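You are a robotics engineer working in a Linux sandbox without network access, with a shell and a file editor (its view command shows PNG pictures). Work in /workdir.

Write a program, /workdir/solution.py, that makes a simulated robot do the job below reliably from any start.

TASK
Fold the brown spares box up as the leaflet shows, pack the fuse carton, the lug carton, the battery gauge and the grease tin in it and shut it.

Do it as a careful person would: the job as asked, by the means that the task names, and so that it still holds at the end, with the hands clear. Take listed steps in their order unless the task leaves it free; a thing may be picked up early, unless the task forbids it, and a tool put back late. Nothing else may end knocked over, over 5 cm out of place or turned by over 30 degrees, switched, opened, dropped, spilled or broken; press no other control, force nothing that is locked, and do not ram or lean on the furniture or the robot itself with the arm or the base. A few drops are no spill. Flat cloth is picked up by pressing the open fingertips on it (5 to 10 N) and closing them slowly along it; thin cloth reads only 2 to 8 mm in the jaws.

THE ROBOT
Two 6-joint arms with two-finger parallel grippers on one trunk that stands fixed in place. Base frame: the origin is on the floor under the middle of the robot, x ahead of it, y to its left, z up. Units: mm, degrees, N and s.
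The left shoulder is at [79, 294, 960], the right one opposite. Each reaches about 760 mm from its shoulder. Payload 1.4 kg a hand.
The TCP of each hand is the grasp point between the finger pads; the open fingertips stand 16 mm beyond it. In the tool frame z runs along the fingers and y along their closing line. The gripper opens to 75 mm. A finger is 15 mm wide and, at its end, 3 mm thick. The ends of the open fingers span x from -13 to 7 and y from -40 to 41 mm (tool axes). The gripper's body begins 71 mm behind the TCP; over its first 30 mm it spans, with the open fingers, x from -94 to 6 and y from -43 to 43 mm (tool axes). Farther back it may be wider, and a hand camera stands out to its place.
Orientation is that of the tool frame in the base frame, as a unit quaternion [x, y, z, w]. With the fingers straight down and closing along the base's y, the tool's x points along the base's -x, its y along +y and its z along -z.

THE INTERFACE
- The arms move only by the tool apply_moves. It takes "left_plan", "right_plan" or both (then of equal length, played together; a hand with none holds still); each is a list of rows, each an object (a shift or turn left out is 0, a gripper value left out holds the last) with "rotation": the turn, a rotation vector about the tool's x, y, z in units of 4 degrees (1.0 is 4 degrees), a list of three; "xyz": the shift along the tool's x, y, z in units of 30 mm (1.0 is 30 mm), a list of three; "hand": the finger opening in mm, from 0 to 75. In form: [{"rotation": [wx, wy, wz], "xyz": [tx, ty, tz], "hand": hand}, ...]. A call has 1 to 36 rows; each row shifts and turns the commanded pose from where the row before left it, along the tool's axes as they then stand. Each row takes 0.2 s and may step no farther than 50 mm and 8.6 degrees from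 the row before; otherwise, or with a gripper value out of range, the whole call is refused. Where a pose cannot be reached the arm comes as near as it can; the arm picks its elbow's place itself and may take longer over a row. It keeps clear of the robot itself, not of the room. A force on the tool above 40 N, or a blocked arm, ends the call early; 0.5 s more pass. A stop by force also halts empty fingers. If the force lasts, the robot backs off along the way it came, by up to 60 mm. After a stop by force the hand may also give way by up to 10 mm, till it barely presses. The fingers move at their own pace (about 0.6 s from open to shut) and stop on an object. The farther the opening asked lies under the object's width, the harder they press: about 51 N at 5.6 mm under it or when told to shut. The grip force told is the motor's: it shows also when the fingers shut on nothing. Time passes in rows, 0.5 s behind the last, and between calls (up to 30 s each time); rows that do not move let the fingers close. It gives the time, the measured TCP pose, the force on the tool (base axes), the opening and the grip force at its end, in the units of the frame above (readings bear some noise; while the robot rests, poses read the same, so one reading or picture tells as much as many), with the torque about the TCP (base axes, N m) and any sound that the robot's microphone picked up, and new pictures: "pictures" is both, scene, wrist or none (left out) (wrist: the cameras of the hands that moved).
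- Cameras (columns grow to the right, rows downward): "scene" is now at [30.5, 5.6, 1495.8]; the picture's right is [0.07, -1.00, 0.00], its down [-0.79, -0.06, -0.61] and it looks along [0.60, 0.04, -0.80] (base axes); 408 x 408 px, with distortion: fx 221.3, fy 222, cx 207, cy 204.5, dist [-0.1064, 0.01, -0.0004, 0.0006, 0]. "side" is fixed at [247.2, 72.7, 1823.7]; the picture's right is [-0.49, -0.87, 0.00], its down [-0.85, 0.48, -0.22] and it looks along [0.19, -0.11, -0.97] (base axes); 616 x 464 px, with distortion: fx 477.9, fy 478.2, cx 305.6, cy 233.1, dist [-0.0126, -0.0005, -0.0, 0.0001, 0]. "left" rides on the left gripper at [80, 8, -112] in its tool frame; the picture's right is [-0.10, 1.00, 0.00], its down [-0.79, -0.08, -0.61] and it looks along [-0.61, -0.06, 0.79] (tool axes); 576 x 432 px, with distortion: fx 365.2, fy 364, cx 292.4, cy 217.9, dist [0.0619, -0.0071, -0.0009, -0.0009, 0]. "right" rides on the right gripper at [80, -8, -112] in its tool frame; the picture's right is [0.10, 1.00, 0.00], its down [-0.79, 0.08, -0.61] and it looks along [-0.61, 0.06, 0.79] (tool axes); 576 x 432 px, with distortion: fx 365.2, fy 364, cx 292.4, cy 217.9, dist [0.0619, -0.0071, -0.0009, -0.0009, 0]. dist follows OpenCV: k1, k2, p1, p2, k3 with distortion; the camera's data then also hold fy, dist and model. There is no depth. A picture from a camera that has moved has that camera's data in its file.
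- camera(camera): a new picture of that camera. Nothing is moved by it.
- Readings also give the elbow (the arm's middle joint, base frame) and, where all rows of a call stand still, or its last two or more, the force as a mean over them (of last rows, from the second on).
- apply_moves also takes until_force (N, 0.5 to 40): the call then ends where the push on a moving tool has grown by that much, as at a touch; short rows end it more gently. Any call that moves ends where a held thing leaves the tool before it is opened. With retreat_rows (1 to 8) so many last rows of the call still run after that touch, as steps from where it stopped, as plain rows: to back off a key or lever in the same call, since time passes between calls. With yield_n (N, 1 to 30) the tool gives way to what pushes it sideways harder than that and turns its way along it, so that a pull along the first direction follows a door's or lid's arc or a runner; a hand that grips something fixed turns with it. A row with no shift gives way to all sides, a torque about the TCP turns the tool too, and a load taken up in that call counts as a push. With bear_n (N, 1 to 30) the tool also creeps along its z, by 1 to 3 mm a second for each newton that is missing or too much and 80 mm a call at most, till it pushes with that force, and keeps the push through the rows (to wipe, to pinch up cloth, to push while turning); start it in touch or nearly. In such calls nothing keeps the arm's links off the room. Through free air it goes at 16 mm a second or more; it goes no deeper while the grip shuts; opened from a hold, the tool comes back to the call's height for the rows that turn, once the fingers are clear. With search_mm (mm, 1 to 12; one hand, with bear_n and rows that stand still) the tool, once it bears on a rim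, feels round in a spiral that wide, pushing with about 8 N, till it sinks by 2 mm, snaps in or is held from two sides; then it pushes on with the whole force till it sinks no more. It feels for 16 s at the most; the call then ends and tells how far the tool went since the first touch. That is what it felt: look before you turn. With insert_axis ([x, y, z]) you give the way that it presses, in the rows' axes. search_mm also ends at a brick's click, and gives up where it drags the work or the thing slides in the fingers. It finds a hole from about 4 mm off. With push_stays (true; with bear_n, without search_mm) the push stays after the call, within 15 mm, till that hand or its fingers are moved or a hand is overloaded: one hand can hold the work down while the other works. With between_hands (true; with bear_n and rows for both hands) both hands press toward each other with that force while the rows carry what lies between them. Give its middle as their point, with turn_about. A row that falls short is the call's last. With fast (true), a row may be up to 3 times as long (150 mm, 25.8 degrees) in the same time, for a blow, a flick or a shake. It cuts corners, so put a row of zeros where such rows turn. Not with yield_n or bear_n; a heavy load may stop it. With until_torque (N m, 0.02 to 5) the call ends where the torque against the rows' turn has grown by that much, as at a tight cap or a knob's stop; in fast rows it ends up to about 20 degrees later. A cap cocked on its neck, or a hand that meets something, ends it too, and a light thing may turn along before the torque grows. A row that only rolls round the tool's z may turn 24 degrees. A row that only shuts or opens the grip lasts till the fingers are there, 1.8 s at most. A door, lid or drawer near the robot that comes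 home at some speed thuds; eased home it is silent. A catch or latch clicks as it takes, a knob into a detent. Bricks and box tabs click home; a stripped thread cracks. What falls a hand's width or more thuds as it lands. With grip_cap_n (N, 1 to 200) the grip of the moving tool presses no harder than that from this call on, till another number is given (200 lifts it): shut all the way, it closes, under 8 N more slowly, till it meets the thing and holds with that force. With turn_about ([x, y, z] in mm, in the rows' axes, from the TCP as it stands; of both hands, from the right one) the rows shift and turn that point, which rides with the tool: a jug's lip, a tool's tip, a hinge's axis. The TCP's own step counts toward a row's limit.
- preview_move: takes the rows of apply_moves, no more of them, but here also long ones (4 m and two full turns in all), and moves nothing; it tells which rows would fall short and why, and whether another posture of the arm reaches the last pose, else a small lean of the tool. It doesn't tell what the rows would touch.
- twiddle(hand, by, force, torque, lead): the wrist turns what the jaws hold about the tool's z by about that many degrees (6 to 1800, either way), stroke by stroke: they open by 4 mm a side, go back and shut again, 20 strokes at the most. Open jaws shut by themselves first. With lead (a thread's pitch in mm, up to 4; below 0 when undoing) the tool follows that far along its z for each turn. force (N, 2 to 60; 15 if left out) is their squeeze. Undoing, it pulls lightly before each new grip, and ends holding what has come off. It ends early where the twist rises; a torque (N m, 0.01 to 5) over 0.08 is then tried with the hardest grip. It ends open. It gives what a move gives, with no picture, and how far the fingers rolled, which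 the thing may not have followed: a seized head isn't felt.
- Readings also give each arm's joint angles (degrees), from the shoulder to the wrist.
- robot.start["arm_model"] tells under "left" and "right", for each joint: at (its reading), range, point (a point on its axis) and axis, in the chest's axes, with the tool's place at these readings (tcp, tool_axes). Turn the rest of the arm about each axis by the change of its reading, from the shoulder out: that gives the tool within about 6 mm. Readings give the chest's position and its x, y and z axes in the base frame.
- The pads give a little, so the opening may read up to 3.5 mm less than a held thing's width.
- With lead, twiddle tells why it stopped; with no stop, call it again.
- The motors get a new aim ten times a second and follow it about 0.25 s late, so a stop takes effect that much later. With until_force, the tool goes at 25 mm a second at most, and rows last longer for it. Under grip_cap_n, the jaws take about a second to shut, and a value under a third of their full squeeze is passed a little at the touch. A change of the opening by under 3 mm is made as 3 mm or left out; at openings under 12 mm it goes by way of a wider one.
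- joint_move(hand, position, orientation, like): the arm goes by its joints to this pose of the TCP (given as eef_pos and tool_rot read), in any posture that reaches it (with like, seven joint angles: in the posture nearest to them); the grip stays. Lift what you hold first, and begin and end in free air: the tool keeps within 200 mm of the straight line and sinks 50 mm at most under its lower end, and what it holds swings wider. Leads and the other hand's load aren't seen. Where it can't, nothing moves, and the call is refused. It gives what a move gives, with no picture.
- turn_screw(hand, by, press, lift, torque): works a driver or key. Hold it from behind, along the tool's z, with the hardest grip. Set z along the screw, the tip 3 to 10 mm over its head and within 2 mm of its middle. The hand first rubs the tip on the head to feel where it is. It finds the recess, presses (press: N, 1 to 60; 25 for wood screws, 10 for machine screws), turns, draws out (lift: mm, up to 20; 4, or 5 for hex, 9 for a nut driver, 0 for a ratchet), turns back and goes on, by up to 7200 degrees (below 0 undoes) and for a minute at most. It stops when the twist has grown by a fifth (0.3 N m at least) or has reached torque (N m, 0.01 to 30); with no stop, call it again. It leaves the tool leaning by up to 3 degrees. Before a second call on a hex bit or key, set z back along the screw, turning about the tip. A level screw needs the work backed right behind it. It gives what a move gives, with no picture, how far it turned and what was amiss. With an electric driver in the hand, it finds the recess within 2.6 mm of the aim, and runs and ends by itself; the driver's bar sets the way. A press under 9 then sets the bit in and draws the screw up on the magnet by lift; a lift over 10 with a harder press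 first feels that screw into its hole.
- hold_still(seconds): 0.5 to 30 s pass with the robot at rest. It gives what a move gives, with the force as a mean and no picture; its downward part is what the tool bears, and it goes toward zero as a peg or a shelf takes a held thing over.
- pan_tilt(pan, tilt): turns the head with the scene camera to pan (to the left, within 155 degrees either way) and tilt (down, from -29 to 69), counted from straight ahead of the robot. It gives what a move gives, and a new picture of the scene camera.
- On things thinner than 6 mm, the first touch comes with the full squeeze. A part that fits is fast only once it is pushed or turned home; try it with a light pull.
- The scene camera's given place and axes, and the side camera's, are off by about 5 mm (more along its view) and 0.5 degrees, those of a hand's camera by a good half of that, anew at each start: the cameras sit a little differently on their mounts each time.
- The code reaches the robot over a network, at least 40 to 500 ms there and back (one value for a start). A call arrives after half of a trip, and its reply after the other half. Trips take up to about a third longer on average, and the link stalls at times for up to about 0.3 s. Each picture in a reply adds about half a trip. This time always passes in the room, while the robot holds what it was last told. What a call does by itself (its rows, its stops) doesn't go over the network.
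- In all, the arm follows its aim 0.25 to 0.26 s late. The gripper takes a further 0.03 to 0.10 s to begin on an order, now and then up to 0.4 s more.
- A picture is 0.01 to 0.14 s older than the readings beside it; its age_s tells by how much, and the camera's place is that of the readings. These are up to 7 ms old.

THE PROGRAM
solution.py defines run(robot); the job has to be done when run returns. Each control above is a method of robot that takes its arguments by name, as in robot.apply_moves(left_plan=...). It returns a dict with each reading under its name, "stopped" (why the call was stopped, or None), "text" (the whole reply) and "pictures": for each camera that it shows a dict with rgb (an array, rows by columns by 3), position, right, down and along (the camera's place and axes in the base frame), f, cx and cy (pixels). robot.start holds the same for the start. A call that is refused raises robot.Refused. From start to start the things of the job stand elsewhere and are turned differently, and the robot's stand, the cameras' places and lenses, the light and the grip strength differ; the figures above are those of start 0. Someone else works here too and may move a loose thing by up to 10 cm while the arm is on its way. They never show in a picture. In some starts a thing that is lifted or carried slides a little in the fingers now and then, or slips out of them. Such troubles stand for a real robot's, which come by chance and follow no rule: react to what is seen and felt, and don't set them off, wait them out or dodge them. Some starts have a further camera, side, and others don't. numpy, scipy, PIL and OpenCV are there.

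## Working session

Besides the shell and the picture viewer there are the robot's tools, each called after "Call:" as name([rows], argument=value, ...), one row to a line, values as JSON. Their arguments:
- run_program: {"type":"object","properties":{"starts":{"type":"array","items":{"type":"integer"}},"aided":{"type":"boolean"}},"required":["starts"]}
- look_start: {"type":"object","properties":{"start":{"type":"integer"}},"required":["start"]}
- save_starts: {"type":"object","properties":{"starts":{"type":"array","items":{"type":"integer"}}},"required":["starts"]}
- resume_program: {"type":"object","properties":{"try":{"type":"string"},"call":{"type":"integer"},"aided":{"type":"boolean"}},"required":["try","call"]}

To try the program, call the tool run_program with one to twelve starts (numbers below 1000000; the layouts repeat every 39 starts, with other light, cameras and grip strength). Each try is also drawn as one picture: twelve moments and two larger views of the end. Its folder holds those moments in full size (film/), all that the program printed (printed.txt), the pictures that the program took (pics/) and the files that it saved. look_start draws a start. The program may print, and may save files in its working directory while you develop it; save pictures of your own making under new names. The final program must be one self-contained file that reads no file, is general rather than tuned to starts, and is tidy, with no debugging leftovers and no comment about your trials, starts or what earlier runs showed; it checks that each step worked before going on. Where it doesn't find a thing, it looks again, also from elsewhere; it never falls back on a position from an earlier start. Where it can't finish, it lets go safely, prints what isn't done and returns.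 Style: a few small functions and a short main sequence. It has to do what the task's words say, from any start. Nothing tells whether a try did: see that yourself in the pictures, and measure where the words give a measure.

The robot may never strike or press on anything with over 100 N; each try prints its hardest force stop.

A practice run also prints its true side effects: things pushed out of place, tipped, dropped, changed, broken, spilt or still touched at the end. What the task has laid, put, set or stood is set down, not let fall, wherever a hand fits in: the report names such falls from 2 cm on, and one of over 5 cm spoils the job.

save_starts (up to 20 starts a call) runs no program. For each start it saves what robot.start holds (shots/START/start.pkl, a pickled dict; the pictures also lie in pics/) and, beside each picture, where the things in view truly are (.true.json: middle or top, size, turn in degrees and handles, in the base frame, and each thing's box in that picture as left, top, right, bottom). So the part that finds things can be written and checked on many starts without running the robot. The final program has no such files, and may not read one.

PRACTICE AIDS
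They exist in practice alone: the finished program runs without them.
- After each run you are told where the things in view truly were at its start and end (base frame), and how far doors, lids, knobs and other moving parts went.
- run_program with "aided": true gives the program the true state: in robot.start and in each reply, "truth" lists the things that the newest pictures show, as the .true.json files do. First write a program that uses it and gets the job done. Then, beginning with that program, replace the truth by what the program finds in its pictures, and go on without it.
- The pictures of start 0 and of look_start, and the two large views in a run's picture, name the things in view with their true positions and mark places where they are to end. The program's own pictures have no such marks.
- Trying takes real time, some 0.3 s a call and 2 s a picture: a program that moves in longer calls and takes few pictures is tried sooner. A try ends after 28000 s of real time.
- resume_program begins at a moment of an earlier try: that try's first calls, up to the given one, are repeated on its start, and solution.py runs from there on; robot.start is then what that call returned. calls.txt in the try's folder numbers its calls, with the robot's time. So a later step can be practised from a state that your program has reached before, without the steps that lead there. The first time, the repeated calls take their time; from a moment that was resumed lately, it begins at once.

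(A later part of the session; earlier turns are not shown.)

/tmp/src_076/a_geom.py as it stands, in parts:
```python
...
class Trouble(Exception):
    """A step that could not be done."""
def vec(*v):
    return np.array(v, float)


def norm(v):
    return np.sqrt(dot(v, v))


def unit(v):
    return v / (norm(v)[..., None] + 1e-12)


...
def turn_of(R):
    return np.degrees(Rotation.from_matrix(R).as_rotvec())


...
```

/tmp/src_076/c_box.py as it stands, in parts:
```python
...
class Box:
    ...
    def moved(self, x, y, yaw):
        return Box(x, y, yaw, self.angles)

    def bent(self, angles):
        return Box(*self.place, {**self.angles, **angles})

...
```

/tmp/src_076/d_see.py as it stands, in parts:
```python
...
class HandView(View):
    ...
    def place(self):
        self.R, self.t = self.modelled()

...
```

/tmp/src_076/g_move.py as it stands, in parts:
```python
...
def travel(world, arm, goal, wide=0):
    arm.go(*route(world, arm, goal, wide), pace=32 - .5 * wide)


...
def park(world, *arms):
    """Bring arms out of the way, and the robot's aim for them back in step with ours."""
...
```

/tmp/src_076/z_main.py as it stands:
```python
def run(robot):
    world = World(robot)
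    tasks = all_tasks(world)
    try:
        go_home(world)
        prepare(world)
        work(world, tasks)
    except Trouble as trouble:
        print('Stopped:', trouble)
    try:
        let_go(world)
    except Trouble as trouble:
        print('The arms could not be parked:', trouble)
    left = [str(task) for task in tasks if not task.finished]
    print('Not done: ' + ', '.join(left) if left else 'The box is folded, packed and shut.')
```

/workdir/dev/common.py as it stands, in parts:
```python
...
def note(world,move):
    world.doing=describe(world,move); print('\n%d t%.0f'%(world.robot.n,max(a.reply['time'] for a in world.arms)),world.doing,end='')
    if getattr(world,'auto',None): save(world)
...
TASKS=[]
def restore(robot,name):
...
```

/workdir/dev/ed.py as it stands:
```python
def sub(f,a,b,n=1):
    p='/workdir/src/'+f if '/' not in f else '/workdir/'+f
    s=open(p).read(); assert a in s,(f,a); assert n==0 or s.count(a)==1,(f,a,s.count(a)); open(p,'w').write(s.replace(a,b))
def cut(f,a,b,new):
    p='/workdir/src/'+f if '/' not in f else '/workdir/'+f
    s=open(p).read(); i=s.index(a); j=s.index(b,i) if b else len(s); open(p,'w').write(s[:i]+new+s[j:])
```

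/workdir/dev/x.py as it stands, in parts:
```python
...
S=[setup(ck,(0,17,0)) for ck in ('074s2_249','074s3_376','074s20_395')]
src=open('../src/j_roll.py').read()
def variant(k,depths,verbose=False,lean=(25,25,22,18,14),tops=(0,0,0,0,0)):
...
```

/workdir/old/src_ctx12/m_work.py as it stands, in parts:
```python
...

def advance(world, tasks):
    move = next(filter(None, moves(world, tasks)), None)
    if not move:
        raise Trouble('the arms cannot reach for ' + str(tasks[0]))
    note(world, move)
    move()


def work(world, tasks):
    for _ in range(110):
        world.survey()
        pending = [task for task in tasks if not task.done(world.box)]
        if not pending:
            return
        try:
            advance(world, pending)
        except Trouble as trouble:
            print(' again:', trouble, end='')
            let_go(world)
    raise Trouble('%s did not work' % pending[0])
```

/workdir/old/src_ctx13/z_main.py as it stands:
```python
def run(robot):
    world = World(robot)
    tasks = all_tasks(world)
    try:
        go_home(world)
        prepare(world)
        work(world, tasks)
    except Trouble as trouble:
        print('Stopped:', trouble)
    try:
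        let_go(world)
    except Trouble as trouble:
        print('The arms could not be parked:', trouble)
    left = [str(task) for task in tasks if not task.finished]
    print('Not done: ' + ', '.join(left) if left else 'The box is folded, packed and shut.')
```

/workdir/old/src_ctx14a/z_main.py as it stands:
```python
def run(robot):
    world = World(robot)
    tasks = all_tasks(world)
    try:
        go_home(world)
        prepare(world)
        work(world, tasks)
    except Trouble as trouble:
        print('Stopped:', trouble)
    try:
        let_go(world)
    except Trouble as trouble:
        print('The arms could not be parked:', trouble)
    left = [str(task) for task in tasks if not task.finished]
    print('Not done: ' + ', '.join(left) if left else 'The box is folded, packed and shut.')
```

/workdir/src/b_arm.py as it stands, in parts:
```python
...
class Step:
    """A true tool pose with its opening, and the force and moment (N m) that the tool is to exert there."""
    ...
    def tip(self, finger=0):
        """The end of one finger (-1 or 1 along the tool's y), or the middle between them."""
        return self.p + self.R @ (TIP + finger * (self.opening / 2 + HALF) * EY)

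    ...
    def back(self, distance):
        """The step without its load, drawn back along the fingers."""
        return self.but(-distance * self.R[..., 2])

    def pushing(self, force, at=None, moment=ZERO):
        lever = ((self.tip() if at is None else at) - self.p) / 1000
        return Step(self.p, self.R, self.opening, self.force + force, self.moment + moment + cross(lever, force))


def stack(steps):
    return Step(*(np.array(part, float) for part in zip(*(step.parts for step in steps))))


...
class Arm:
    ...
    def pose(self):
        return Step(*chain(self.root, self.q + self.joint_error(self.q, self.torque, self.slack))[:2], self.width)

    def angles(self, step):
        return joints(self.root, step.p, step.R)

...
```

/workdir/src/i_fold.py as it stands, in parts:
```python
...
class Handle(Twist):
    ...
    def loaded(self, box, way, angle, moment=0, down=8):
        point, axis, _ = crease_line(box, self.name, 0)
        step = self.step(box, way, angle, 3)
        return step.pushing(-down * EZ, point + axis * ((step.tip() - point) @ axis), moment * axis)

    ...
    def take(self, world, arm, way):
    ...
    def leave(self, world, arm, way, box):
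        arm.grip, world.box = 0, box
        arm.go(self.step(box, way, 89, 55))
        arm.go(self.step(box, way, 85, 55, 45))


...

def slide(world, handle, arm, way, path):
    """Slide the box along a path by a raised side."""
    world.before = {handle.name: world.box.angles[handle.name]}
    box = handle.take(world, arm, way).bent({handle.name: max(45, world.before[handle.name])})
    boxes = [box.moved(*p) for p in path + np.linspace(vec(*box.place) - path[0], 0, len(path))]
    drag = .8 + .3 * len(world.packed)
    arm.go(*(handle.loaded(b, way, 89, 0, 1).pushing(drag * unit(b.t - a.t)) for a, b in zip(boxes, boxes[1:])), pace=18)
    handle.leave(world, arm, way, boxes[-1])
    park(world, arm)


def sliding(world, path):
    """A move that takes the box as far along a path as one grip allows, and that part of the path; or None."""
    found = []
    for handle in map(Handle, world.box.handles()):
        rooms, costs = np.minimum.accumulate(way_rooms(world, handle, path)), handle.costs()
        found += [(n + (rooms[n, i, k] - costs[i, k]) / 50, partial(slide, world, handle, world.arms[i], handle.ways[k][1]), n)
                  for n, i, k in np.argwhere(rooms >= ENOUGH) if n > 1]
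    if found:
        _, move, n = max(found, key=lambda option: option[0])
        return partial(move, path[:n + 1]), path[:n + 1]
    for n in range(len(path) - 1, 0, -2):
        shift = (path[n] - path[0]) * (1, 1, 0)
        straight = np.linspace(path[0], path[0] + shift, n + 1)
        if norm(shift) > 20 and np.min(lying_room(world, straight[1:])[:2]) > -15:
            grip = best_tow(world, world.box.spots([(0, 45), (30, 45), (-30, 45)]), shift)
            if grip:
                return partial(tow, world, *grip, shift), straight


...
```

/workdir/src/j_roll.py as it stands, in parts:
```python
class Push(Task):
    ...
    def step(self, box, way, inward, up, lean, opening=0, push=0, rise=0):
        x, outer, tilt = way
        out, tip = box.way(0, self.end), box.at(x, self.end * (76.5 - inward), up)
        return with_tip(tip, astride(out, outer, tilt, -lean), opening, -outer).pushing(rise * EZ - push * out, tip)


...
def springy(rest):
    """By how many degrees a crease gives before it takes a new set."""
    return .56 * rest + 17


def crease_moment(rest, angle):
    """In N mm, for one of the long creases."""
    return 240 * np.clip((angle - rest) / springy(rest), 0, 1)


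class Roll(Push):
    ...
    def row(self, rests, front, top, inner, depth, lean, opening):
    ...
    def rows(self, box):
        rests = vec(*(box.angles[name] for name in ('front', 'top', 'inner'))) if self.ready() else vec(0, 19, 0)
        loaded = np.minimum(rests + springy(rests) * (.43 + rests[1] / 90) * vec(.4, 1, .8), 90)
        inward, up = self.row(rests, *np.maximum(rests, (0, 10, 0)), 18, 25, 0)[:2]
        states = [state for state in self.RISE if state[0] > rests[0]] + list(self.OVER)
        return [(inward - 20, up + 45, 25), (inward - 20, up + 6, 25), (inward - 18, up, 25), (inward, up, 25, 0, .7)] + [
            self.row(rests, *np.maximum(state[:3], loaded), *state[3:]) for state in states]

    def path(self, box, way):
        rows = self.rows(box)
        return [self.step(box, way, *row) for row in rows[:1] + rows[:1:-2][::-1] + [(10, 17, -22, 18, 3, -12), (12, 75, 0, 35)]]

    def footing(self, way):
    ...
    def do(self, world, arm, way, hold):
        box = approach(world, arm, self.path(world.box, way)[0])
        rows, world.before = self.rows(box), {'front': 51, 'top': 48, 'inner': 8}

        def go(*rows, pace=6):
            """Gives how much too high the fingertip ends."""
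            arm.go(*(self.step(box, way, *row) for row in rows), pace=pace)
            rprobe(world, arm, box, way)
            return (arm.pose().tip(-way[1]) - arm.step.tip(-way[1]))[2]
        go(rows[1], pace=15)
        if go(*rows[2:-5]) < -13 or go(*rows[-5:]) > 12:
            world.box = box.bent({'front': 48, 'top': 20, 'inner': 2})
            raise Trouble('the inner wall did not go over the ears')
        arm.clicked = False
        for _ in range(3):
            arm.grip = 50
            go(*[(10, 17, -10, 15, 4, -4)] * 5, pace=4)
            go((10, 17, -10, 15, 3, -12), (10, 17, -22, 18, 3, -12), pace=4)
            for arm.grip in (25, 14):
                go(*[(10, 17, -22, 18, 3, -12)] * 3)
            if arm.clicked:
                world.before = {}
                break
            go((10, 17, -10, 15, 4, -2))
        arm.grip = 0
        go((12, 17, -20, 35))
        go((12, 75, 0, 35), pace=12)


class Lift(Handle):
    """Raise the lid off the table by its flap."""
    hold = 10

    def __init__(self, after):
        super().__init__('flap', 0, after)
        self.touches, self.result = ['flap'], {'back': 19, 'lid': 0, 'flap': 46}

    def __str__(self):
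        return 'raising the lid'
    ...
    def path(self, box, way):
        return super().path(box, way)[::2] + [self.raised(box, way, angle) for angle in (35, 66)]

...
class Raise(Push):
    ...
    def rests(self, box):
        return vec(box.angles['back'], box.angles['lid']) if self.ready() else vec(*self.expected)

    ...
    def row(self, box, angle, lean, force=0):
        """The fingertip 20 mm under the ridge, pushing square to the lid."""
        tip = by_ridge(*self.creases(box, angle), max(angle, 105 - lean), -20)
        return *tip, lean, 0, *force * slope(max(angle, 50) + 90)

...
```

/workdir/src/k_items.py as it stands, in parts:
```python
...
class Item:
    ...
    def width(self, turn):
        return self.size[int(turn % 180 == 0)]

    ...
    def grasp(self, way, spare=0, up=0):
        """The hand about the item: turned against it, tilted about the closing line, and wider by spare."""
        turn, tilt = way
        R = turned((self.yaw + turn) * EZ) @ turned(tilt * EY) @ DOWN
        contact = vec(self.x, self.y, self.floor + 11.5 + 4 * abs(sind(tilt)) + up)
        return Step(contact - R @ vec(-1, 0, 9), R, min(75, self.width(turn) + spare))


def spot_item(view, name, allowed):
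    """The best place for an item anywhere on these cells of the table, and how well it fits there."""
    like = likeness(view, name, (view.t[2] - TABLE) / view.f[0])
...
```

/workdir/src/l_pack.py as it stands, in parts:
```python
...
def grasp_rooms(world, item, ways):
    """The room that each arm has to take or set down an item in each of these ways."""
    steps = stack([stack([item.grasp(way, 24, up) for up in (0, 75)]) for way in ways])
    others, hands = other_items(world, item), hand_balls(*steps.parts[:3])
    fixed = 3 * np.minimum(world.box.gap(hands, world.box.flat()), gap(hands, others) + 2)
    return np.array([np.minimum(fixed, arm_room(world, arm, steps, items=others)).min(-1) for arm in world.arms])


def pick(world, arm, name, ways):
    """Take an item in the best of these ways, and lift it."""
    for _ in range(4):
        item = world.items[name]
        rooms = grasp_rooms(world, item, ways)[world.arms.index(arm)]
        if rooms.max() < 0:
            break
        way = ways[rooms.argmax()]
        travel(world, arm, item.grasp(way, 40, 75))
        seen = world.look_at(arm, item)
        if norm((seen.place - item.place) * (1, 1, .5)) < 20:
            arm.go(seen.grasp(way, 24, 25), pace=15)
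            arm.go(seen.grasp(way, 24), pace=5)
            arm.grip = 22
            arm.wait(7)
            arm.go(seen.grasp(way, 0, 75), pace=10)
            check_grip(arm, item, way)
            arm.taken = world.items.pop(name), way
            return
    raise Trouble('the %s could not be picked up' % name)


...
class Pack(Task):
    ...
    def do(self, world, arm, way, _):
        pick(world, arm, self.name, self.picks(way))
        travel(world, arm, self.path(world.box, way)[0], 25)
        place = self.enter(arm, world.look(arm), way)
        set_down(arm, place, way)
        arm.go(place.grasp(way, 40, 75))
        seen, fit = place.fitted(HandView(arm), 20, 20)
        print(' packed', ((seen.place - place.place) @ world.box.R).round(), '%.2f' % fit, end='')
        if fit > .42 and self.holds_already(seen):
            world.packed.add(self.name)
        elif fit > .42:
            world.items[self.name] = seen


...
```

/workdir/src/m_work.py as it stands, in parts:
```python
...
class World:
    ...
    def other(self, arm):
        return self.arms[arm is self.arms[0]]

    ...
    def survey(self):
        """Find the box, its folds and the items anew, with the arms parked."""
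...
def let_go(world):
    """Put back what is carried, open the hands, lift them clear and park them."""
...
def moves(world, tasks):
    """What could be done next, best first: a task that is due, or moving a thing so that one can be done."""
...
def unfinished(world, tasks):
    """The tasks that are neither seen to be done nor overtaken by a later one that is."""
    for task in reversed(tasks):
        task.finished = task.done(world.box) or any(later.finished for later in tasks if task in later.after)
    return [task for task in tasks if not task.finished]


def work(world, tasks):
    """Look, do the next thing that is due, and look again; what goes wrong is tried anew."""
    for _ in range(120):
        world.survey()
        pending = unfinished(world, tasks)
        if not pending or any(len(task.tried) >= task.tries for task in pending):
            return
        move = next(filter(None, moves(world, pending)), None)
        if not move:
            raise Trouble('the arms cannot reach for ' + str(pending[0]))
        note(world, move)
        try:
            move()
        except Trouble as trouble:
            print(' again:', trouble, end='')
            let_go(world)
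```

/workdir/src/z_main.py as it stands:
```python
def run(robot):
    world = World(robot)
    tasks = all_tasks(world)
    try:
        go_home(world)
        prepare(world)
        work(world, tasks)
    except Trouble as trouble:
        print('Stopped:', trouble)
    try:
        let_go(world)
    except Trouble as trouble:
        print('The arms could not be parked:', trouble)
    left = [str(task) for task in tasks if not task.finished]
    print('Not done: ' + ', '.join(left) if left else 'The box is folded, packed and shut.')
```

```bash
cd /workdir && cat dev/common.py dev/t14.py dev/t32.py dev/build.py dev/ed.py dev/q; ls dev/ck | grep '^077' | tr '\n' ' ' | cut -c1-3000
```

```text
import pickle,os,time
np.set_printoptions(suppress=True,linewidth=200,precision=1)
SHORT={'inner wall':'iw','wall top':'wt','front wall':'fw','right front ear':'rfe','left front ear':'lfe','right back ear':'rbe','left back ear':'lbe','right side':'rs','left side':'ls','back wall':'bw','lid':'lid','lid flap':'flap','right lid wing':'rw','left lid wing':'lw'}
KEY={'iw':'inner','wt':'top','fw':'front','rfe':('front ear',1),'lfe':('front ear',-1),'rbe':('back ear',1),'lbe':('back ear',-1),'rs':('side',1),'ls':('side',-1),'bw':'back','lid':'lid','flap':'flap','rw':('wing',1),'lw':('wing',-1)}
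ITEM_NAMES=('fuse carton','lug carton','battery gauge','grease tin')
def things(o):
    t=o.get('truth'); t=t if isinstance(t,list) else t['things']
    return {x['name'].replace('brown spares box','').strip():x for x in t}
LAST={}; SEEN={}
def mine(t):
    a,b=LAST.get('frame',(ZERO,ZERO)); d=wrap(b[2]-a[2]); return b+turned(d*EZ)@vec(*(t['centre'][:2]-a[:2]),0)+EZ*(t['yaw']+d-b[2])
def true_box():
    T=LAST; return Box(*mine(T['']),{KEY[v]:T[k]['now'] for k,v in SHORT.items() if k in T})
PLACE=[ZERO]
def report(tag='',full=False):
    T=LAST; now={v:round(T[k]['now']) for k,v in SHORT.items() if k in T}; p=vec(*T['']['centre'][:2],T['']['yaw'])
    ch=[f"{v}={a}" for v,a in now.items() if abs(a-SEEN.get(v,0))>1.5 or full and a]; SEEN.update({v:a for v,a in now.items() if abs(a-SEEN.get(v,0))>1.5})
    if norm((p-PLACE[0])*(1,1,2))>3 or full: ch.insert(0,'%d,%d,%d'%tuple(p)); PLACE[0]=p
    print(' %s[%s%s]'%(tag,' '.join(ch),' tilt%s'%T['']['tilt'] if T['']['tilt'] else ''),end='')
def show(world,tag='',cam=None,full=False):
    world.robot.camera(camera=cam or ('side' if world.side else 'scene')); report(tag,full); return true_box()
def packed_view(view):
    pic=view.pic
    return dict(pic={**pic,'rgb':cv2.imencode('.png',pic['rgb'])[1]},R=view.start[0],t=view.start[1],hidden=np.packbits(np.isnan(view.brown)),gains=view.gains,side=view.side)
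def keep(world,kind,views,old,before,**more):
    b=true_box()
    pickle.dump(dict(kind=kind,views=[packed_view(v) for v in views],prior=(old.place,old.angles),true=(b.place,b.angles),before=before,found=(world.box.place,world.box.angles),
        items={n:mine(LAST[n]) for n in ITEM_NAMES if n in LAST},doing=getattr(world,'doing',''),table=world.table.__dict__,**more),open('look_%04d.pkl'%world.robot.n,'wb'))
def extra(o,n=150):
    return ' | '.join(l for l in o['text'].split('\n') if not l.startswith(('time','left_','right_','chest','head','left joints','right joints','stops so far')))[:n]
def say(arm,box,tag=''):
    s=arm.pose(); print(tag,arm.side[0],'tip',(s.tip()-box.t)@box.R,'err',(s.tip()-arm.step.tip())@box.R,turn_of(s.R@arm.step.R.T)@box.R,'w %.1f'%arm.width,'g%.0f'%arm.reply[arm.side+'_gripper_force'],extra(arm.reply),end='')
def describe(world,move):
    f,a=move.func,move.args
    if f is perform:
        _,task,i,k,h=a; arm,way=world.arms[i],task.ways[k][1]; return 'DO %s %s %s %s'%(task,arm.side[0],np.hstack(way).round().astype(int),'' if h is None else ((h.tip()-world.box.t)@world.box.R).round())
    if f is slide: return 'SLIDE %s %s %s'%(a[2].side[0],a[1].name[1],a[-1][-1].round())
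    if f is tow: return 'TOW %s %s %s'%(a[1].side[0],a[2].tip().round(),a[3].round())
    return 'ASIDE %s %s'%(a[3].name,a[3].place)
def note(world,move):
    world.doing=describe(world,move); print('\n%d t%.0f'%(world.robot.n,max(a.reply['time'] for a in world.arms)),world.doing,end='')
    if getattr(world,'auto',None): save(world)
def near_yaw(b,old): return b.moved(b.x,b.y,old.yaw+wrap(b.yaw-old.yaw)) if old else b
def probe(world,arm,box,rear,helper,short=None):
    robot=world.robot
    robot.camera(camera='side' if world.side else 'scene')
    T=LAST; b=true_box(); s=arm.pose(); at=lambda p:((p-b.t)@b.R)[1:].round()
    print('\n  %d'%robot.n,' '.join('%s%.0f'%(SHORT[k]*(k in robot.fresh) or '?',T[k]['now']) for k in ('back wall','lid','lid flap')),'box',((b.t-box.t)@box.R)[:2].round(),'%.0f'%wrap(b.yaw-box.yaw),
        'A',at(s.tip()),'B',at(helper.pose().tip()),'edge',at(b.at(0,307,HALF,'flap')),'' if short is None else short.round(),end='')
RealWorld=World
class World(RealWorld):
    shot=[]
    def __init__(s,robot):
        RealWorld.__init__(s,robot); s.side='side' in robot.start['pictures']; s.auto=True
    def view(s,arm=None):
        v=RealWorld.view(s,arm); v.pic=s.robot.pic; v.start=v.R,v.t; v.gains=arm.gains if arm else s.gains; v.side=arm and arm.side; s.shot=s.shot[-11:]+[v]; return v
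    def look(s,arm):
        s.shot=[]; old=s.box
        try: return RealWorld.look(s,arm)
        finally: keep(s,'look',s.shot,old,s.before); d=(s.box.t-true_box().t)@s.box.R; print(' L%d,%d%s'%(round(d[0]),round(d[1]),'?'*(len(s.shot)-1)),end='')
    def survey(s):
        s.shot=[]; old,before=s.box,s.before
        try: RealWorld.survey(s)
        finally:
            keep(s,'survey',s.shot,old,before); report(); t=true_box(); b=s.box; d=(b.t-t.t)@b.R; dy=wrap(b.yaw-t.yaw)
            off=['%s=%.0f'%(v,b.angles[k]) for v,k in KEY.items() if abs(b.angles[k]-t.angles[k])>5 or k in before and v not in('iw',) and len(before)==1 and abs(b.angles[k]-t.angles[k])>3]
            if norm(d[:2])>4 or abs(dy)>1.5: off.insert(0,'e%.0f,%.0f,%.0f'%(d[0],d[1],dy))
            for n,i in s.items.items():
                if n in LAST and norm((i.place-mine(LAST[n]))[:2])>14: off.append('%s off %.0f'%(n[:3],norm((i.place-mine(LAST[n]))[:2])))
            if len(s.shot)>3: off.append('views%d'%len(s.shot))
            if off: print(' {%s}'%' '.join(off),end='')
_calibrate=calibrate
def calibrate(world,arm):
    m=_calibrate(world,arm); print(' cal %s %.2f'%(arm.side[0],m),end=''); return m
class Counted:
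    def __init__(s,r): s.r=r; s.n=0; s.bad=0; s.start=r.start; s.Refused=r.Refused
    def __getattr__(s,k):
        f=getattr(s.r,k)
        def g(**kw):
            s.n+=1; o=f(**kw)
            if k=='camera':
                s.pic=o['pictures'][kw['camera']]
                if o.get('truth'): s.fresh=things(o); LAST.update(s.fresh)
            if o.get('stopped') or (k!='preview_move' and 'out of reach' in o.get('text','')) or 'leant' in o.get('text',''):
                left='left the tool' in (o.get('stopped') or ''); print(' ~' if left else ' !!%d %s'%(s.n,extra(o,150).replace('approached as far as the arm can','').replace('the force on the tool passed its limit at','').replace('(the readings are from after the stop)','').split('; the comm')[0]),end=''); s.bad+=not left; assert s.bad<15
            for sound in ('click','thud','crack'):
                if sound in o.get('text',''): print(' *'+sound,end='')
            return o
        return g
def save(world):
    r=world.robot; d=[{k:(v.parts if isinstance(v,Step) else v) for k,v in a.__dict__.items() if k not in('robot','path','pair')} for a in world.arms]
    for x in d: x['reply']={k:v for k,v in x['reply'].items() if k!='pictures'}
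    os.makedirs('/workdir/dev/ck',exist_ok=True); b=world.box
    W=dict(gains=world.gains,side=world.side,head=world.head,packed=world.packed,heading=world.heading)
    pickle.dump((d,dict(LAST),r.n,world.table.__dict__,W,(b.place,b.angles),{n:i.place for n,i in world.items.items()},[t.tried for t in TASKS]),open('/workdir/dev/ck/%s_%d.pkl'%(os.path.basename(os.getcwd()).replace('_start','s'),r.n),'wb'))
TASKS=[]
def restore(robot,name):
    d,last,n,T,W,box,items,tried=pickle.load(open('/workdir/dev/ck/%s.pkl'%name,'rb')); LAST.update(last); robot.n=n
    w=World.__new__(World); w.robot=robot; w.arms=[]; w.before={}; w.rng=np.random.default_rng(n); w.auto=True; w.table=Table.__new__(Table); w.table.__dict__.update(T); w.__dict__.update(W)
    w.box=Box(*box[0],box[1]); w.items={n:Item(n,*p) for n,p in items.items()}
    for x in d:
        a=Arm.__new__(Arm); a.creep=0; a.taken=None; a.__dict__.update(x); a.robot=robot; a.step=Step(*x['step']); a.home=Step(*x['home']); a.parked=a.balls(a.home,HAND_OUTLINE)[2:]; w.arms.append(a); a.pair=w.arms
    TASKS[:]=all_tasks(w)
    for t,k in zip(TASKS,tried): t.tried=k
    return w
def begin(robot):
    w=World(robot); TASKS[:]=all_tasks(w); go_home(w); prepare(w); t=vec(*true_box().place); LAST['frame']=t,vec(*w.box.place); print(' frame',(w.box.place-t).round(1),'edge',w.table.edge,end=''); return w
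def run(robot):
    try: trial(Counted(robot))
    except Exception:
        import traceback; traceback.print_exc(file=__import__('sys').stdout)
    print('\n'*2500)
def rprobe(world,arm,box,way):
    robot=world.robot; o=arm.reply; robot.camera(camera='side' if world.side else 'scene'); T=LAST; b=true_box(); s=arm.pose()
    at=lambda p:((p-b.t)@b.R+76.5*EY)[1:].round()
    print('\n  %d'%robot.n,','.join('%.0f%s'%(T[k]['now'],'?'*(k not in robot.fresh)) for k in ('front wall','wall top','inner wall')),'in',at(s.tip(-way[1])),'out',at(s.tip(way[1])),'cmd',at(arm.step.tip(-way[1])),
      'lean%.0f'%np.degrees(np.arcsin(s.R[:,2]@b.R[:,1])),'w%.1f g%.0f'%(arm.width,o[arm.side+'_gripper_force']),'F',(vec(*o[arm.side+'_force'])@b.R).round(),'tab',at(b.at(50,-180.7,HALF,'inner')),'z%.0f'%T['']['centre'][2],T['']['tilt'],end='')
def trial(robot):
    w=begin(robot); count=[0]
    def limited(world,move,f=note):
        f(world,move); count[0]+=move.func is not perform
        assert count[0]<26 and (move.func is not perform or len(move.args[1].tried)<(8 if isinstance(move.args[1],Pinch) else 3)) and world.arms[0].reply['time']<2500
    globals()['note']=limited
    work(w,TASKS); print(); show(w,'end',full=True)
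CK={50:'077s50_375',52:'077s52_336',46:'077s46_348',59:'077s59_401',40:'077s40_331',43:'077s43_511',44:'077s44_429',20:'076s20_473',0:'076s0_417'}
def trial(robot):
    w=restore(robot,CK[int(os.getcwd().split('start')[1])]); count=[0]
    def limited(world,move,f=note):
        f(world,move); assert isinstance(move.args[1],Roll) and len(move.args[1].tried)<1
    globals()['note']=limited; w.auto=False
    work(w,TASKS)
import glob,sys
parts=[open(f).read().strip('\n') for f in sorted(glob.glob('/workdir/src/[a-y]_*.py'))]
parts+=[open(f).read().strip('\n') for f in (['/workdir/dev/common.py',sys.argv[1]] if len(sys.argv)>1 else ['/workdir/src/z_main.py'])]
open('/workdir/solution.py','w').write('\n\n\n'.join(parts)+'\n')
def sub(f,a,b,n=1):
    p='/workdir/src/'+f if '/' not in f else '/workdir/'+f
    s=open(p).read(); assert a in s,(f,a); assert n==0 or s.count(a)==1,(f,a,s.count(a)); open(p,'w').write(s.replace(a,b))
def cut(f,a,b,new):
    p='/workdir/src/'+f if '/' not in f else '/workdir/'+f
    s=open(p).read(); i=s.index(a); j=s.index(b,i) if b else len(s); open(p,'w').write(s[:i]+new+s[j:])
#!/bin/bash
# q RUN START [width]
/workdir/dev/p ${3:-170} $1_start$2 | grep -v '^ *File\|^ *\^\|^ *~\|^ *[a-z_]*(.*)$\|Traceback\|try: trial\|assert count\|^left 1\|^right 1' | sed 's/DO //; s/lifting the/P/; s/folding the/F/; s/again: a move was cut short: stopped in row [0-9]* ([a-z]* hand): the force[^[]*/AGAIN /; s/stopped in row/row/; s/\. / /g'
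077s40_103.pkl 077s40_118.pkl 077s40_132.pkl 077s40_146.pkl 077s40_160.pkl 077s40_172.pkl 077s40_187.pkl 077s40_209.pkl 077s40_225.pkl 077s40_237.pkl 077s40_259.pkl 077s40_281.pkl 077s40_303.pkl 077s40_317.pkl 077s40_331.pkl 077s40_352.pkl 077s40_366.pkl 077s40_380.pkl 077s40_394.pkl 077s40_408.pkl 077s40_422.pkl 077s40_436.pkl 077s40_450.pkl 077s40_464.pkl 077s40_478.pkl 077s40_492.pkl 077s40_507.pkl 077s40_519.pkl 077s40_534.pkl 077s40_554.pkl 077s40_566.pkl 077s40_582.pkl 077s40_605.pkl 077s40_628.pkl 077s40_63.pkl 077s40_653.pkl 077s40_676.pkl 077s40_77.pkl 077s40_91.pkl 077s43_108.pkl 077s43_118.pkl 077s43_132.pkl 077s43_146.pkl 077s43_160.pkl 077s43_174.pkl 077s43_191.pkl 077s43_205.pkl 077s43_220.pkl 077s43_232.pkl 077s43_247.pkl 077s43_259.pkl 077s43_273.pkl 077s43_287.pkl 077s43_301.pkl 077s43_315.pkl 077s43_329.pkl 077s43_344.pkl 077s43_366.pkl 077s43_388.pkl 077s43_400.pkl 077s43_422.pkl 077s43_434.pkl 077s43_457.pkl 077s43_471.pkl 077s43_485.pkl 077s43_499.pkl 077s43_511.pkl 077s43_532.pkl 077s43_546.pkl 077s43_560.pkl 077s43_574.pkl 077s43_588.pkl 077s43_602.pkl 077s43_616.pkl 077s43_630.pkl 077s43_644.pkl 077s43_65.pkl 077s43_658.pkl 077s43_673.pkl 077s43_686.pkl 077s43_700.pkl 077s43_714.pkl 077s43_728.pkl 077s43_742.pkl 077s43_756.pkl 077s43_771.pkl 077s43_783.pkl 077s43_803.pkl 077s43_82.pkl 077s43_824.pkl 077s43_841.pkl 077s43_864.pkl 077s43_887.pkl 077s43_911.pkl 077s43_934.pkl 077s43_98.pkl 077s44_107.pkl 077s44_121.pkl 077s44_134.pkl 077s44_149.pkl 077s44_163.pkl 077s44_177.pkl 077s44_192.pkl 077s44_204.pkl 077s44_218.pkl 077s44_232.pkl 077s44_246.pkl 077s44_260.pkl 077s44_274.pkl 077s44_289.pkl 077s44_311.pkl 077s44_323.pkl 077s44_345.pkl 077s44_367.pkl 077s44_379.pkl 077s44_401.pkl 077s44_415.pkl 077s44_429.pkl 077s44_450.pkl 077s44_464.pkl 077s44_478.pkl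 077s44_492.pkl 077s44_506.pkl 077s44_520.pkl 077s44_534.pkl 077s44_548.pkl 077s44_562.pkl 077s44_576.pkl 077s44_590.pkl 077s44_604.pkl 077s44_619.pkl 077s44_635.pkl 077s44_648.pkl 077s44_65.pkl 077s44_663.pkl 077s44_675.pkl 077s44_696.pkl 077s44_712.pkl 077s44_727.pkl 077s44_750.pkl 077s44_765.pkl 077s44_787.pkl 077s44_79.pkl 077s44_809.pkl 077s44_832.pkl 077s44_93.pkl 077s46_108.pkl 077s46_122.pkl 077s46_136.pkl 077s46_151.pkl 077s46_164.pkl 077s46_179.pkl 077s46_201.pkl 077s46_213.pkl 077s46_235.pkl 077s46_257.pkl 077s46_269.pkl 077s46_292.pkl 077s46_306.pkl 077s46_320.pkl 077s46_334.pkl 077s46_348.pkl 077s46_374.pkl 077s46_388.pkl 077s46_402.pkl 077s46_416.pkl 077s46_430.pkl 077s46_444.pkl 077s46_458.pkl 077s46_472.pkl 077s46_487.pkl 077s46_502.pkl 077s46_518.pkl 077s46_531.pkl 077s46_546.pkl 077s46_558.pkl 077s46_578.pkl 077s46_594.pkl 077s46_618.pkl 077s46_641.pkl 077s46_66.pkl 077s46_664.pkl 077s46_686.pkl 077s46_80.pkl 077s46_94.pkl 077s48_104.pkl 077s48_120.pkl 077s48_130.pkl 077s48_144.pkl 077s48_158.pkl 077s48_172.pkl 077s48_186.pkl 077s48_201.pkl 077s48_63.pkl 077s48_78.pkl 077s48_94.pkl 077s50_106.pkl 077s50_120.pkl 077s50_135.pkl 077s50_151.pkl 077s50_167.pkl 
```

```bash
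cd /workdir && cp -r src /tmp/src_077 && cat > /tmp/e1.py <<'EOF'
import sys; sys.path.insert(0,'/workdir/dev')
from ed import *
cut('i_fold.py','def slide(world','def sliding(','''def slide(world, handle, arm, way, path):
    """Slide the box along a path by a raised side; where it catches, draw it back and bear down harder, once."""
    world.before = {handle.name: world.box.angles[handle.name]}
    box = handle.take(world, arm, way).bent({handle.name: max(45, world.before[handle.name])})
    boxes, k = [box.moved(*p) for p in path + np.linspace(vec(*box.place) - path[0], 0, len(path))], 0

    def follows(a, b, down):
        drag = (.3 + .5 * down + .3 * len(world.packed)) * unit(b.t - a.t)
        arm.go(handle.loaded(b, way, 89, 0, down).pushing(drag), pace=18)
        print(' s%.0f/%.0f' % (norm(arm.pose().tip() - arm.step.tip()), norm(turn_of(arm.pose().R @ arm.step.R.T))), end='')
        return norm(arm.pose().tip() - arm.step.tip()) < 22 and norm(turn_of(arm.pose().R @ arm.step.R.T)) < 9
    for down in (3, 6):
        while k + 1 < len(boxes) and follows(boxes[k], boxes[k + 1], down):
            k += 1
        if k + 1 < len(boxes):
            caught, k, world.heading = boxes[k + 1], max(k - 1, 0), []
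            follows(caught, boxes[k], down)
    arm.go(handle.loaded(boxes[k], way, 89, 0, 1))
    handle.leave(world, arm, way, boxes[k])
    park(world, arm)


''')
cut('j_roll.py','''        arm.clicked = False
        for _ in range(3):''','''class Lift(''','''        arm.clicked = False
        for _ in range(6):
            with suppress(Trouble):
                world.other(arm).go(hold)
                self.click(arm, go)
            arm.grip = 0
            if arm.clicked:
                world.before = {}
                break
        go((12, 17, -20, 35))
        go((12, 75, 0, 35), pace=12)

    def click(self, arm, go):
        """Squeeze the inner wall up to the front wall, then roll the fingers so that its tabs go down into the base."""
        go((12, 19, -16, 28, 2, -2))
        arm.grip = 50
        go(*[(10, 19, -16, 15, 3, -1)] * 3, (10, 19, 2, 15, 3, -1), pace=14)
        if arm.width < 14 and not arm.clicked:
            up = 17 + np.clip(go((10, 17, -10, 15, 3, -4)) - 2, 0, 10)
            go((10, up, -10, 15, 3, -12), (10, up, -22, 18, 3, -12), pace=4)
            for arm.grip in (25, 14):
                go(*[(10, up, -22, 18, 3, -12)] * 3)


''')
sub('k_items.py','''        return Step(contact - R @ vec(-1, 0, 9), R, min(75, self.width(turn) + spare))
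''','''        return Step(contact - R @ vec(-1, 0, 9), R, min(75, self.width(turn) + spare))

    def hover(self, way):
        return self.grasp(way, 40, 20).back(55)
''')
sub('l_pack.py','steps = stack([stack([item.grasp(way, 24, up) for up in (0, 75)]) for way in ways])','steps = stack([stack([item.grasp(way, 24), item.grasp(way, 24, 75), item.hover(way)]) for way in ways])')
sub('l_pack.py','travel(world, arm, item.grasp(way, 40, 75))','travel(world, arm, item.hover(way))')
sub('l_pack.py','arm.go(place.grasp(way, 40, 75))','arm.go(place.grasp(way, 40, 75))')
EOF
python3 /tmp/e1.py && python3 dev/build.py dev/t32.py && dev/q 077 50 | tail -5; dev/q 081 52 220 | tail -30; ls -d /workdir/*/ | tail -8
```

```text
361 t990 P top r [24 -1] L-1,2 w54>45 d4>0 [wt=25 rfe=81] {wt=21 lfe=102}
375 t1015 rolling the front wall over r [ 0 -1 -15] [-25 45 3.] L0,1 L-1,1 <-1> <-5> <-4> <5> <8> !!387 row 2 (right hand): 40 N again: a move was cut sho
399 t1068 rolling the front wall over r [-25 -1 0] [-25 45 3.] L0,-1 L-1,-1 <-4> !!407 row 17 (right hand): 40 N again: a move was cut short: stopped in r
419 t1108 rolling the front wall over r [-25 -1 0] [-25 45 3.] L1,0? L1,2? <0> <2> <-8> <-11> <-15> <-15> <-15> <-11> <-14> <-15> <-15> <-15> <-10> <-11> <-15> <-15>
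AssertionError
/workdir/dev/
/workdir/old/
/workdir/pics/
/workdir/runs/
/workdir/shots/
/workdir/src/
/workdir/start0/ls: cannot access '/workdir/runs/*081_start52': No such file or directory
grep: /printed.txt: No such file or directory
```

```bash
cd /workdir && cat > /tmp/e2.py <<'EOF'
import sys; sys.path.insert(0,'/workdir/dev')
from ed import *
cut('j_roll.py','''        loaded = np.minimum(rests''','''    def path(self, box, way):
        rows = self.rows(box)''','''        inward, up = self.row(rests, *np.maximum(rests, (0, 10, 0)), 18, 25, 0)[:2]
        rows = [(inward - 20, up + 45, 25), (inward - 20, up + 6, 25), (inward - 18, up, 25), (inward, up, 25, 0, .7)]
        for state in [state for state in self.RISE if state[0] > rests[0]] + list(self.OVER):
            share = min(.65, .43 + rests[1] / 90, crease_moment(rests[0], state[0]) / 260)
            loaded = np.minimum(rests + springy(rests) * share * vec(0, 1, .8), 90)
            rows.append(self.row(rests, *np.maximum(state[:3], loaded), *state[3:]))
        return rows

''')
cut('m_work.py','def work(world, tasks):',None,'''def advance(world, tasks):
    """Look, and do the next thing that is due; gives whether there was one."""
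    world.survey()
    pending = unfinished(world, tasks)
    if not pending or any(len(task.tried) >= task.tries for task in pending):
        return False
    move = next(filter(None, moves(world, pending)), None)
    if not move:
        raise Trouble('the arms cannot reach for ' + str(pending[0]))
    note(world, move)
    move()
    return True


def work(world, tasks):
    """Go on till nothing is left to do; what goes wrong is looked at and tried anew."""
    troubles = 0
    for _ in range(120):
        try:
            if not advance(world, tasks):
                return
        except Trouble as trouble:
            troubles += 1
            if troubles > 12:
                raise
            print(' again:', trouble, end='')
            let_go(world)
''')
sub('z_main.py','''    except Trouble as trouble:
        print('Stopped:', trouble)''','''    except Exception as trouble:
        print('Stopped:', trouble)''')
EOF
python3 /tmp/e2.py && python3 dev/build.py dev/t32.py && ls runs | tail -5
```

```text
077_start59
078_start48
079_start48
080_start52
081_start50
```

Call:
resume_program(try="077_start52", call=336, aided=true)

```text
start 52: the program ran to its end; ended at 1059 s after 41 calls; force stops 0; side effects: none; picture: runs/082_start52/film.png
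truly, at the start (base frame, mm): brown spares box middle [367.0, 98.0, 741.0], turned -157.0 degrees; fuse carton middle [278.0, 399.0, 749.0], turned 85.0 degrees; brown spares box inside top [367.0, 96.0, 743.0], turned -157.0 degrees; lug carton middle [536.0, 266.0, 750.0], turned -102.0 degrees; battery gauge middle [533.0, -243.0, 750.0], turned -172.0 degrees; grease tin middle [256.0, -155.0, 749.0], turned -76.0 degrees; brown spares box right back ear middle [294.0, -41.0, 741.0], turned to 0.0 degrees (shut 90.0, open 0.0); brown spares box wall top middle [317.0, 216.0, 741.0], turned to -0.0 degrees (shut 90.0, open 0.0); brown spares box front wall middle [328.0, 191.0, 741.0], turned to -0.0 degrees (shut 90.0, open 0.0); brown spares box inner wall middle [307.0, 241.0, 741.0], turned to 0.0 degrees (shut 90.0, open 0.0); brown spares box right lid wing middle [342.0, -128.0, 741.0], turned to 0.0 degrees (shut 90.0, open 0.0); brown spares box right front ear middle [216.0, 146.0, 741.0], turned to -0.0 degrees (shut 90.0, open 0.0); brown spares box right side middle [255.0, 51.0, 741.0], turned to 0.0 degrees (shut 90.0, open 0.0); brown spares box back wall middle [405.0, 5.0, 741.0], turned to -0.0 degrees (shut 90.0, open 0.0); brown spares box left front ear middle [438.0, 239.0, 741.0], turned to -0.0 degrees (shut 90.0, open 0.0); brown spares box lid middle [442.0, -83.0, 741.0], turned to 0.0 degrees (shut 90.0, open 0.0)
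truly, at the end (base frame, mm): brown spares box middle [389.0, 104.0, 741.0], turned 174.0 degrees; fuse carton middle [278.0, 399.0, 749.0], turned 85.0 degrees; brown spares box inside top [389.0, 103.0, 743.0], turned 174.0 degrees; lug carton middle [287.0, 607.0, 750.0], turned 61.0 degrees; battery gauge middle [533.0, -243.0, 750.0], turned -172.0 degrees; grease tin middle [389.0, -516.0, 749.0], turned -167.0 degrees; brown spares box wall top middle [397.0, 177.0, 790.0], turned to 84.3 degrees (shut 90.0, open 0.0); brown spares box right front ear middle [330.0, 184.0, 765.0], turned to 89.6 degrees (shut 90.0, open 0.0); brown spares box front wall middle [398.0, 181.0, 766.0], turned to 89.4 degrees (shut 90.0, open 0.0); brown spares box inner wall middle [397.0, 174.0, 767.0], turned to 94.8 degrees (shut 90.0, open 0.0); brown spares box lid flap middle [359.0, -181.0, 742.0], turned to 0.1 degrees (shut 90.0, open 0.0); brown spares box right side middle [294.0, 115.0, 766.0], turned to 90.4 degrees (shut 90.0, open 0.0); brown spares box left side middle [485.0, 94.0, 766.0], turned to 91.0 degrees (shut 90.0, open 0.0); brown spares box lid middle [368.0, -91.0, 742.0], turned to -0.1 degrees (shut 90.0, open 0.0); brown spares box left lid wing middle [478.0, -106.0, 742.0], turned to 0.4 degrees (shut 90.0, open 0.0); brown spares box right lid wing middle [258.0, -82.0, 742.0], turned to 0.2 degrees (shut 90.0, open 0.0)
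truly, parts that move: brown spares box right back ear turns from 90 (shut) to 0 (open) degrees: 0 at the start, 0 to 84.8 on the way, 84.8 at the end; brown spares box wall top turns from 90 (shut) to 0 (open) degrees: -0 at the start, -0 to 98.1 on the way, 84.3 at the end; brown spares box front wall turns from 90 (shut) to 0 (open) degrees: -0 at the start, -0.3 to 90.6 on the way, 89.4 at the end; brown spares box inner wall turns from 90 (shut) to 0 (open) degrees: 0 at the start, 0 to 119.2 on the way, 94.8 at the end; brown spares box right lid wing turns from 90 (shut) to 0 (open) degrees: 0 at the start, 0 to 0.2 on the way, 0.2 at the end; brown spares box right front ear turns from 90 (shut) to 0 (open) degrees: -0 at the start, -0 to 90.3 on the way, 89.6 at the end; brown spares box right side turns from 90 (shut) to 0 (open) degrees: 0 at the start, 0 to 90.4 on the way, 90.4 at the end; brown spares box back wall turns from 90 (shut) to 0 (open) degrees: -0 at the start, -0 to 0.3 on the way, 0.1 at the end
```

```bash
cd /workdir && dev/q 082 52 220 | tail -30
```

```text
 [388,106,174 iw=2 wt=18 rfe=85 lfe=82 rbe=85 lbe=85 rs=88 ls=89] {lfe=87}
339 t982 rolling the front wall over l [0 1 0] [25 45 3.] L0,-2 L1,-1
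 347 -0,18,2 in [-119 9.] out [-121 7.] cmd [-118 10.] lean25 w0.0 g45 F [ 0 -1 1.] tab [-101 20.] z741 0
 349 90,43,11 in [29 73.] out [-21 62.] cmd [27 77.] lean12 w48.4 g0 F [ 1 -0 5.] tab [45 83.] z741 0
 351 91,98,33 in [35 24.] out [-12 25.] cmd [31 26.] lean-1 w44.4 g0 F [1 0 5.] tab [44 16.] z741 0 ~
 356 90,98,54 in [23 18.] out [-9 26.] cmd [10 19.] lean-13 w30.1 g2 F [ 4 -2 4.] tab [30 5.] z741 0
 358 90,60,119 in [ 8 23.] out [-3 23.] cmd [ 8 19.] lean1 w8.4 g46 F [-3 0 5.] tab [6 4.] z741 0
 360 91,70,110 in [ 9 23.] out [-4 24.] cmd [ 7 17.] lean-7 w9.9 g56 F [ 3 -10 8.] tab [6 3.] z742 0 *click
 362 91,86,95 in [11 20.] out [-7 25.] cmd [ 7 21.] lean-17 w15.0 g60 F [ 2 -11 13.] tab [6 1.] z741 0
 364 90,86,95 in [11 19.] out [-7 26.] cmd [ 7 21.] lean-19 w16.3 g26 F [ 3 -8 13.] tab [6 1.] z741 0
 366 90,86,95 in [10 19.] out [-9 26.] cmd [ 6 21.] lean-20 w16.7 g16 F [ 1 -5 12.] tab [6 1.] z741 0
 368 90,84,95 in [ 8 12.] out [-28 25.] cmd [ 8 17.] lean-20 w34.8 g0 F [ 0 2 -2.] tab [7 1.] z741 0
 370 89,84,95 in [ 9 72.] out [-29 72.] cmd [ 8 75.] lean-0 w34.8 g0 F [-0 1 1.] tab [7 1.] z741 0 [iw=95 wt=84 fw=89 rfe=90 lfe=90 rs=90 ls=91]
 if not advance(world, tasks):
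 f(world,move); assert isinstance(move.args[1],Roll) and len(move.args[1].tried)<1
AssertionError
```

Call:
resume_program(try="077_start50", call=375, aided=true)

```text
start 50: the program ran to its end; ended at 1077 s after 38 calls; force stops 0; side effects: none; picture: runs/083_start50/film.png
truly, at the start (base frame, mm): brown spares box middle [385.0, 181.0, 741.0], turned -148.0 degrees; fuse carton middle [408.0, 466.0, 749.0], turned -50.0 degrees; brown spares box inside top [385.0, 180.0, 743.0], turned -148.0 degrees; lug carton middle [289.0, 441.0, 750.0], turned 53.0 degrees; battery gauge middle [357.0, -307.0, 750.0], turned -119.0 degrees; grease tin middle [282.0, -63.0, 749.0], turned 32.0 degrees; brown spares box right back ear middle [336.0, 32.0, 741.0], turned to 0.0 degrees (shut 90.0, open 0.0); brown spares box right side middle [282.0, 117.0, 741.0], turned to 0.0 degrees (shut 90.0, open 0.0); brown spares box right lid wing middle [397.0, -46.0, 741.0], turned to 0.0 degrees (shut 90.0, open 0.0); brown spares box inner wall middle [302.0, 312.0, 741.0], turned to 0.0 degrees (shut 90.0, open 0.0); brown spares box wall top middle [316.0, 290.0, 741.0], turned to -0.0 degrees (shut 90.0, open 0.0); brown spares box back wall middle [438.0, 96.0, 741.0], turned to -0.0 degrees (shut 90.0, open 0.0); brown spares box front wall middle [331.0, 266.0, 741.0], turned to -0.0 degrees (shut 90.0, open 0.0); brown spares box lid middle [489.0, 15.0, 741.0], turned to 0.0 degrees (shut 90.0, open 0.0); brown spares box right front ear middle [228.0, 204.0, 741.0], turned to -0.0 degrees (shut 90.0, open 0.0); brown spares box left front ear middle [432.0, 332.0, 741.0], turned to -0.0 degrees (shut 90.0, open 0.0)
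truly, at the end (base frame, mm): brown spares box middle [456.0, -12.0, 741.0], turned 19.0 degrees; fuse carton middle [291.0, 627.0, 749.0], turned 61.0 degrees; brown spares box inside top [455.0, -10.0, 743.0], turned 19.0 degrees; lug carton middle [358.0, 561.0, 750.0], turned 1.0 degrees; battery gauge middle [357.0, -307.0, 750.0], turned -119.0 degrees; grease tin middle [416.0, 691.0, 749.0], turned 62.0 degrees; brown spares box lid flap middle [362.0, 260.0, 742.0], turned to 0.1 degrees (shut 90.0, open 0.0); brown spares box lid middle [392.0, 174.0, 741.0], turned to -0.0 degrees (shut 90.0, open 0.0); brown spares box right lid wing middle [495.0, 213.0, 742.0], turned to 0.2 degrees (shut 90.0, open 0.0); brown spares box left lid wing middle [287.0, 141.0, 742.0], turned to 0.3 degrees (shut 90.0, open 0.0); brown spares box left front ear middle [417.0, -103.0, 765.0], turned to 89.6 degrees (shut 90.0, open 0.0); brown spares box back wall middle [423.0, 83.0, 741.0], turned to 0.0 degrees (shut 90.0, open 0.0); brown spares box wall top middle [480.0, -81.0, 790.0], turned to 82.8 degrees (shut 90.0, open 0.0); brown spares box right back ear middle [497.0, 82.0, 765.0], turned to 84.9 degrees (shut 90.0, open 0.0); brown spares box left back ear middle [366.0, 37.0, 765.0], turned to 85.2 degrees (shut 90.0, open 0.0); brown spares box front wall middle [481.0, -84.0, 766.0], turned to 89.4 degrees (shut 90.0, open 0.0)
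truly, parts that move: brown spares box right back ear turns from 90 (shut) to 0 (open) degrees: 0 at the start, 0 to 84.9 on the way, 84.9 at the end; brown spares box right side turns from 90 (shut) to 0 (open) degrees: 0 at the start, 0 to 91.1 on the way, 91.1 at the end; brown spares box right lid wing turns from 90 (shut) to 0 (open) degrees: 0 at the start, 0 to 0.2 on the way, 0.2 at the end; brown spares box inner wall turns from 90 (shut) to 0 (open) degrees: 0 at the start, 0 to 119.8 on the way, 96.3 at the end; brown spares box wall top turns from 90 (shut) to 0 (open) degrees: -0 at the start, -0 to 98.2 on the way, 82.8 at the end; brown spares box back wall turns from 90 (shut) to 0 (open) degrees: -0 at the start, -0 to 1.1 on the way, 0 at the end; brown spares box front wall turns from 90 (shut) to 0 (open) degrees: -0 at the start, -0.1 to 90.6 on the way, 89.4 at the end; brown spares box lid turns from 90 (shut) to 0 (open) degrees: 0 at the start, -0.2 to 0 on the way, -0 at the end
```

```bash
cd /workdir && dev/q 083 50 220 | tail -30
```

```text
 [455,-10,19 iw=2 wt=25 rfe=81 lfe=86 rbe=85 lbe=85 rs=89 ls=88] {lfe=102}
378 t1015 rolling the front wall over r [ 0 -1 -15] [-25 45 3.] L0,1 L-1,1
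 386 0,25,2 in [-112 10.] out [-114 8.] cmd [-115 10.] lean24 w0.0 g45 F [-1 1 2.] tab [-98 27.] z741 0
 388 91,46,9 in [30 71.] out [-19 61.] cmd [29 77.] lean11 w47.3 g0 F [-4 -3 2.] tab [46 82.] z741 0
 390 91,98,34 in [39 21.] out [-9 22.] cmd [33 26.] lean-2 w44.5 g1 F [-2 -1 4.] tab [43 15.] z741 0
 393 90,98,55 in [25 15.] out [-8 23.] cmd [13 19.] lean-13 w30.5 g4 F [-4 -3 1.] tab [29 4.] z741 0
 395 90,60,120 in [12 20.] out [ 1 20.] cmd [11 19.] lean1 w8.4 g46 F [0 0 1.] tab [6 4.] z741 0
 397 90,67,113 in [10 23.] out [-3 24.] cmd [10 17.] lean-6 w9.5 g53 F [-3 -8 6.] tab [6 3.] z743 1 *click
 399 91,84,97 in [11 19.] out [-6 24.] cmd [10 21.] lean-16 w14.6 g58 F [ -5 -10 13.] tab [6 1.] z741 0
 401 90,84,97 in [11 18.] out [-7 24.] cmd [10 21.] lean-19 w16.5 g26 F [-0 -6 12.] tab [6 1.] z741 0
 403 90,84,96 in [11 17.] out [-8 24.] cmd [10 21.] lean-20 w17.4 g17 F [ 0 -6 12.] tab [6 1.] z741 0
 405 89,83,96 in [14 15.] out [-21 28.] cmd [12 17.] lean-20 w34.7 g0 F [-0 0 -1.] tab [7 1.] z741 0
 407 89,83,96 in [13 71.] out [-24 71.] cmd [12 75.] lean-0 w34.7 g0 F [ 2 1 -1.] tab [7 1.] z741 0 [iw=96 wt=83 fw=89 rfe=90 lfe=90 rs=91 ls=90]
 if not advance(world, tasks):
 f(world,move); assert isinstance(move.args[1],Roll) and len(move.args[1].tried)<1
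AssertionError
```

```bash
cd /workdir && cat > dev/t33.py <<'EOF'
CK={48:('077s48_201',3),59:('077s59_627',3)}
def trial(robot):
    name,n=CK[int(os.getcwd().split('start')[1])]
    w=restore(robot,name); count=[0]
    def limited(world,move,f=note):
        f(world,move); count[0]+=1; assert count[0]<=n
    globals()['note']=limited; w.auto=False
    work(w,TASKS)
EOF
python3 dev/build.py dev/t33.py; dev/q 077 48 | tail -8
```

```text
158 t362 P right side r [ 0 -1] L0,0 w43>32 d1>0 [347,-37,-12 rs=18] {rs=31}
172 t391 P right side r [24 -1] L0,0 w22>2 d1>-0 [rs=35] {rs=65}
186 t418 F right side r [118 -30 0 1] L1,0 [rfe=-24 rs=62] {rbe=-23 rs=91}
201 t457 SLIDE l 1 [425 80 150.] L2,0 !!208 row 10 (left hand): the arm was blocked again: a move was cut short: stopped in row 10 (left hand): the arm was b
 world.survey()
 try: RealWorld.survey(s)
 raise Trouble('the box cannot be made out')
<run_path>.Trouble: the box cannot be made out
```

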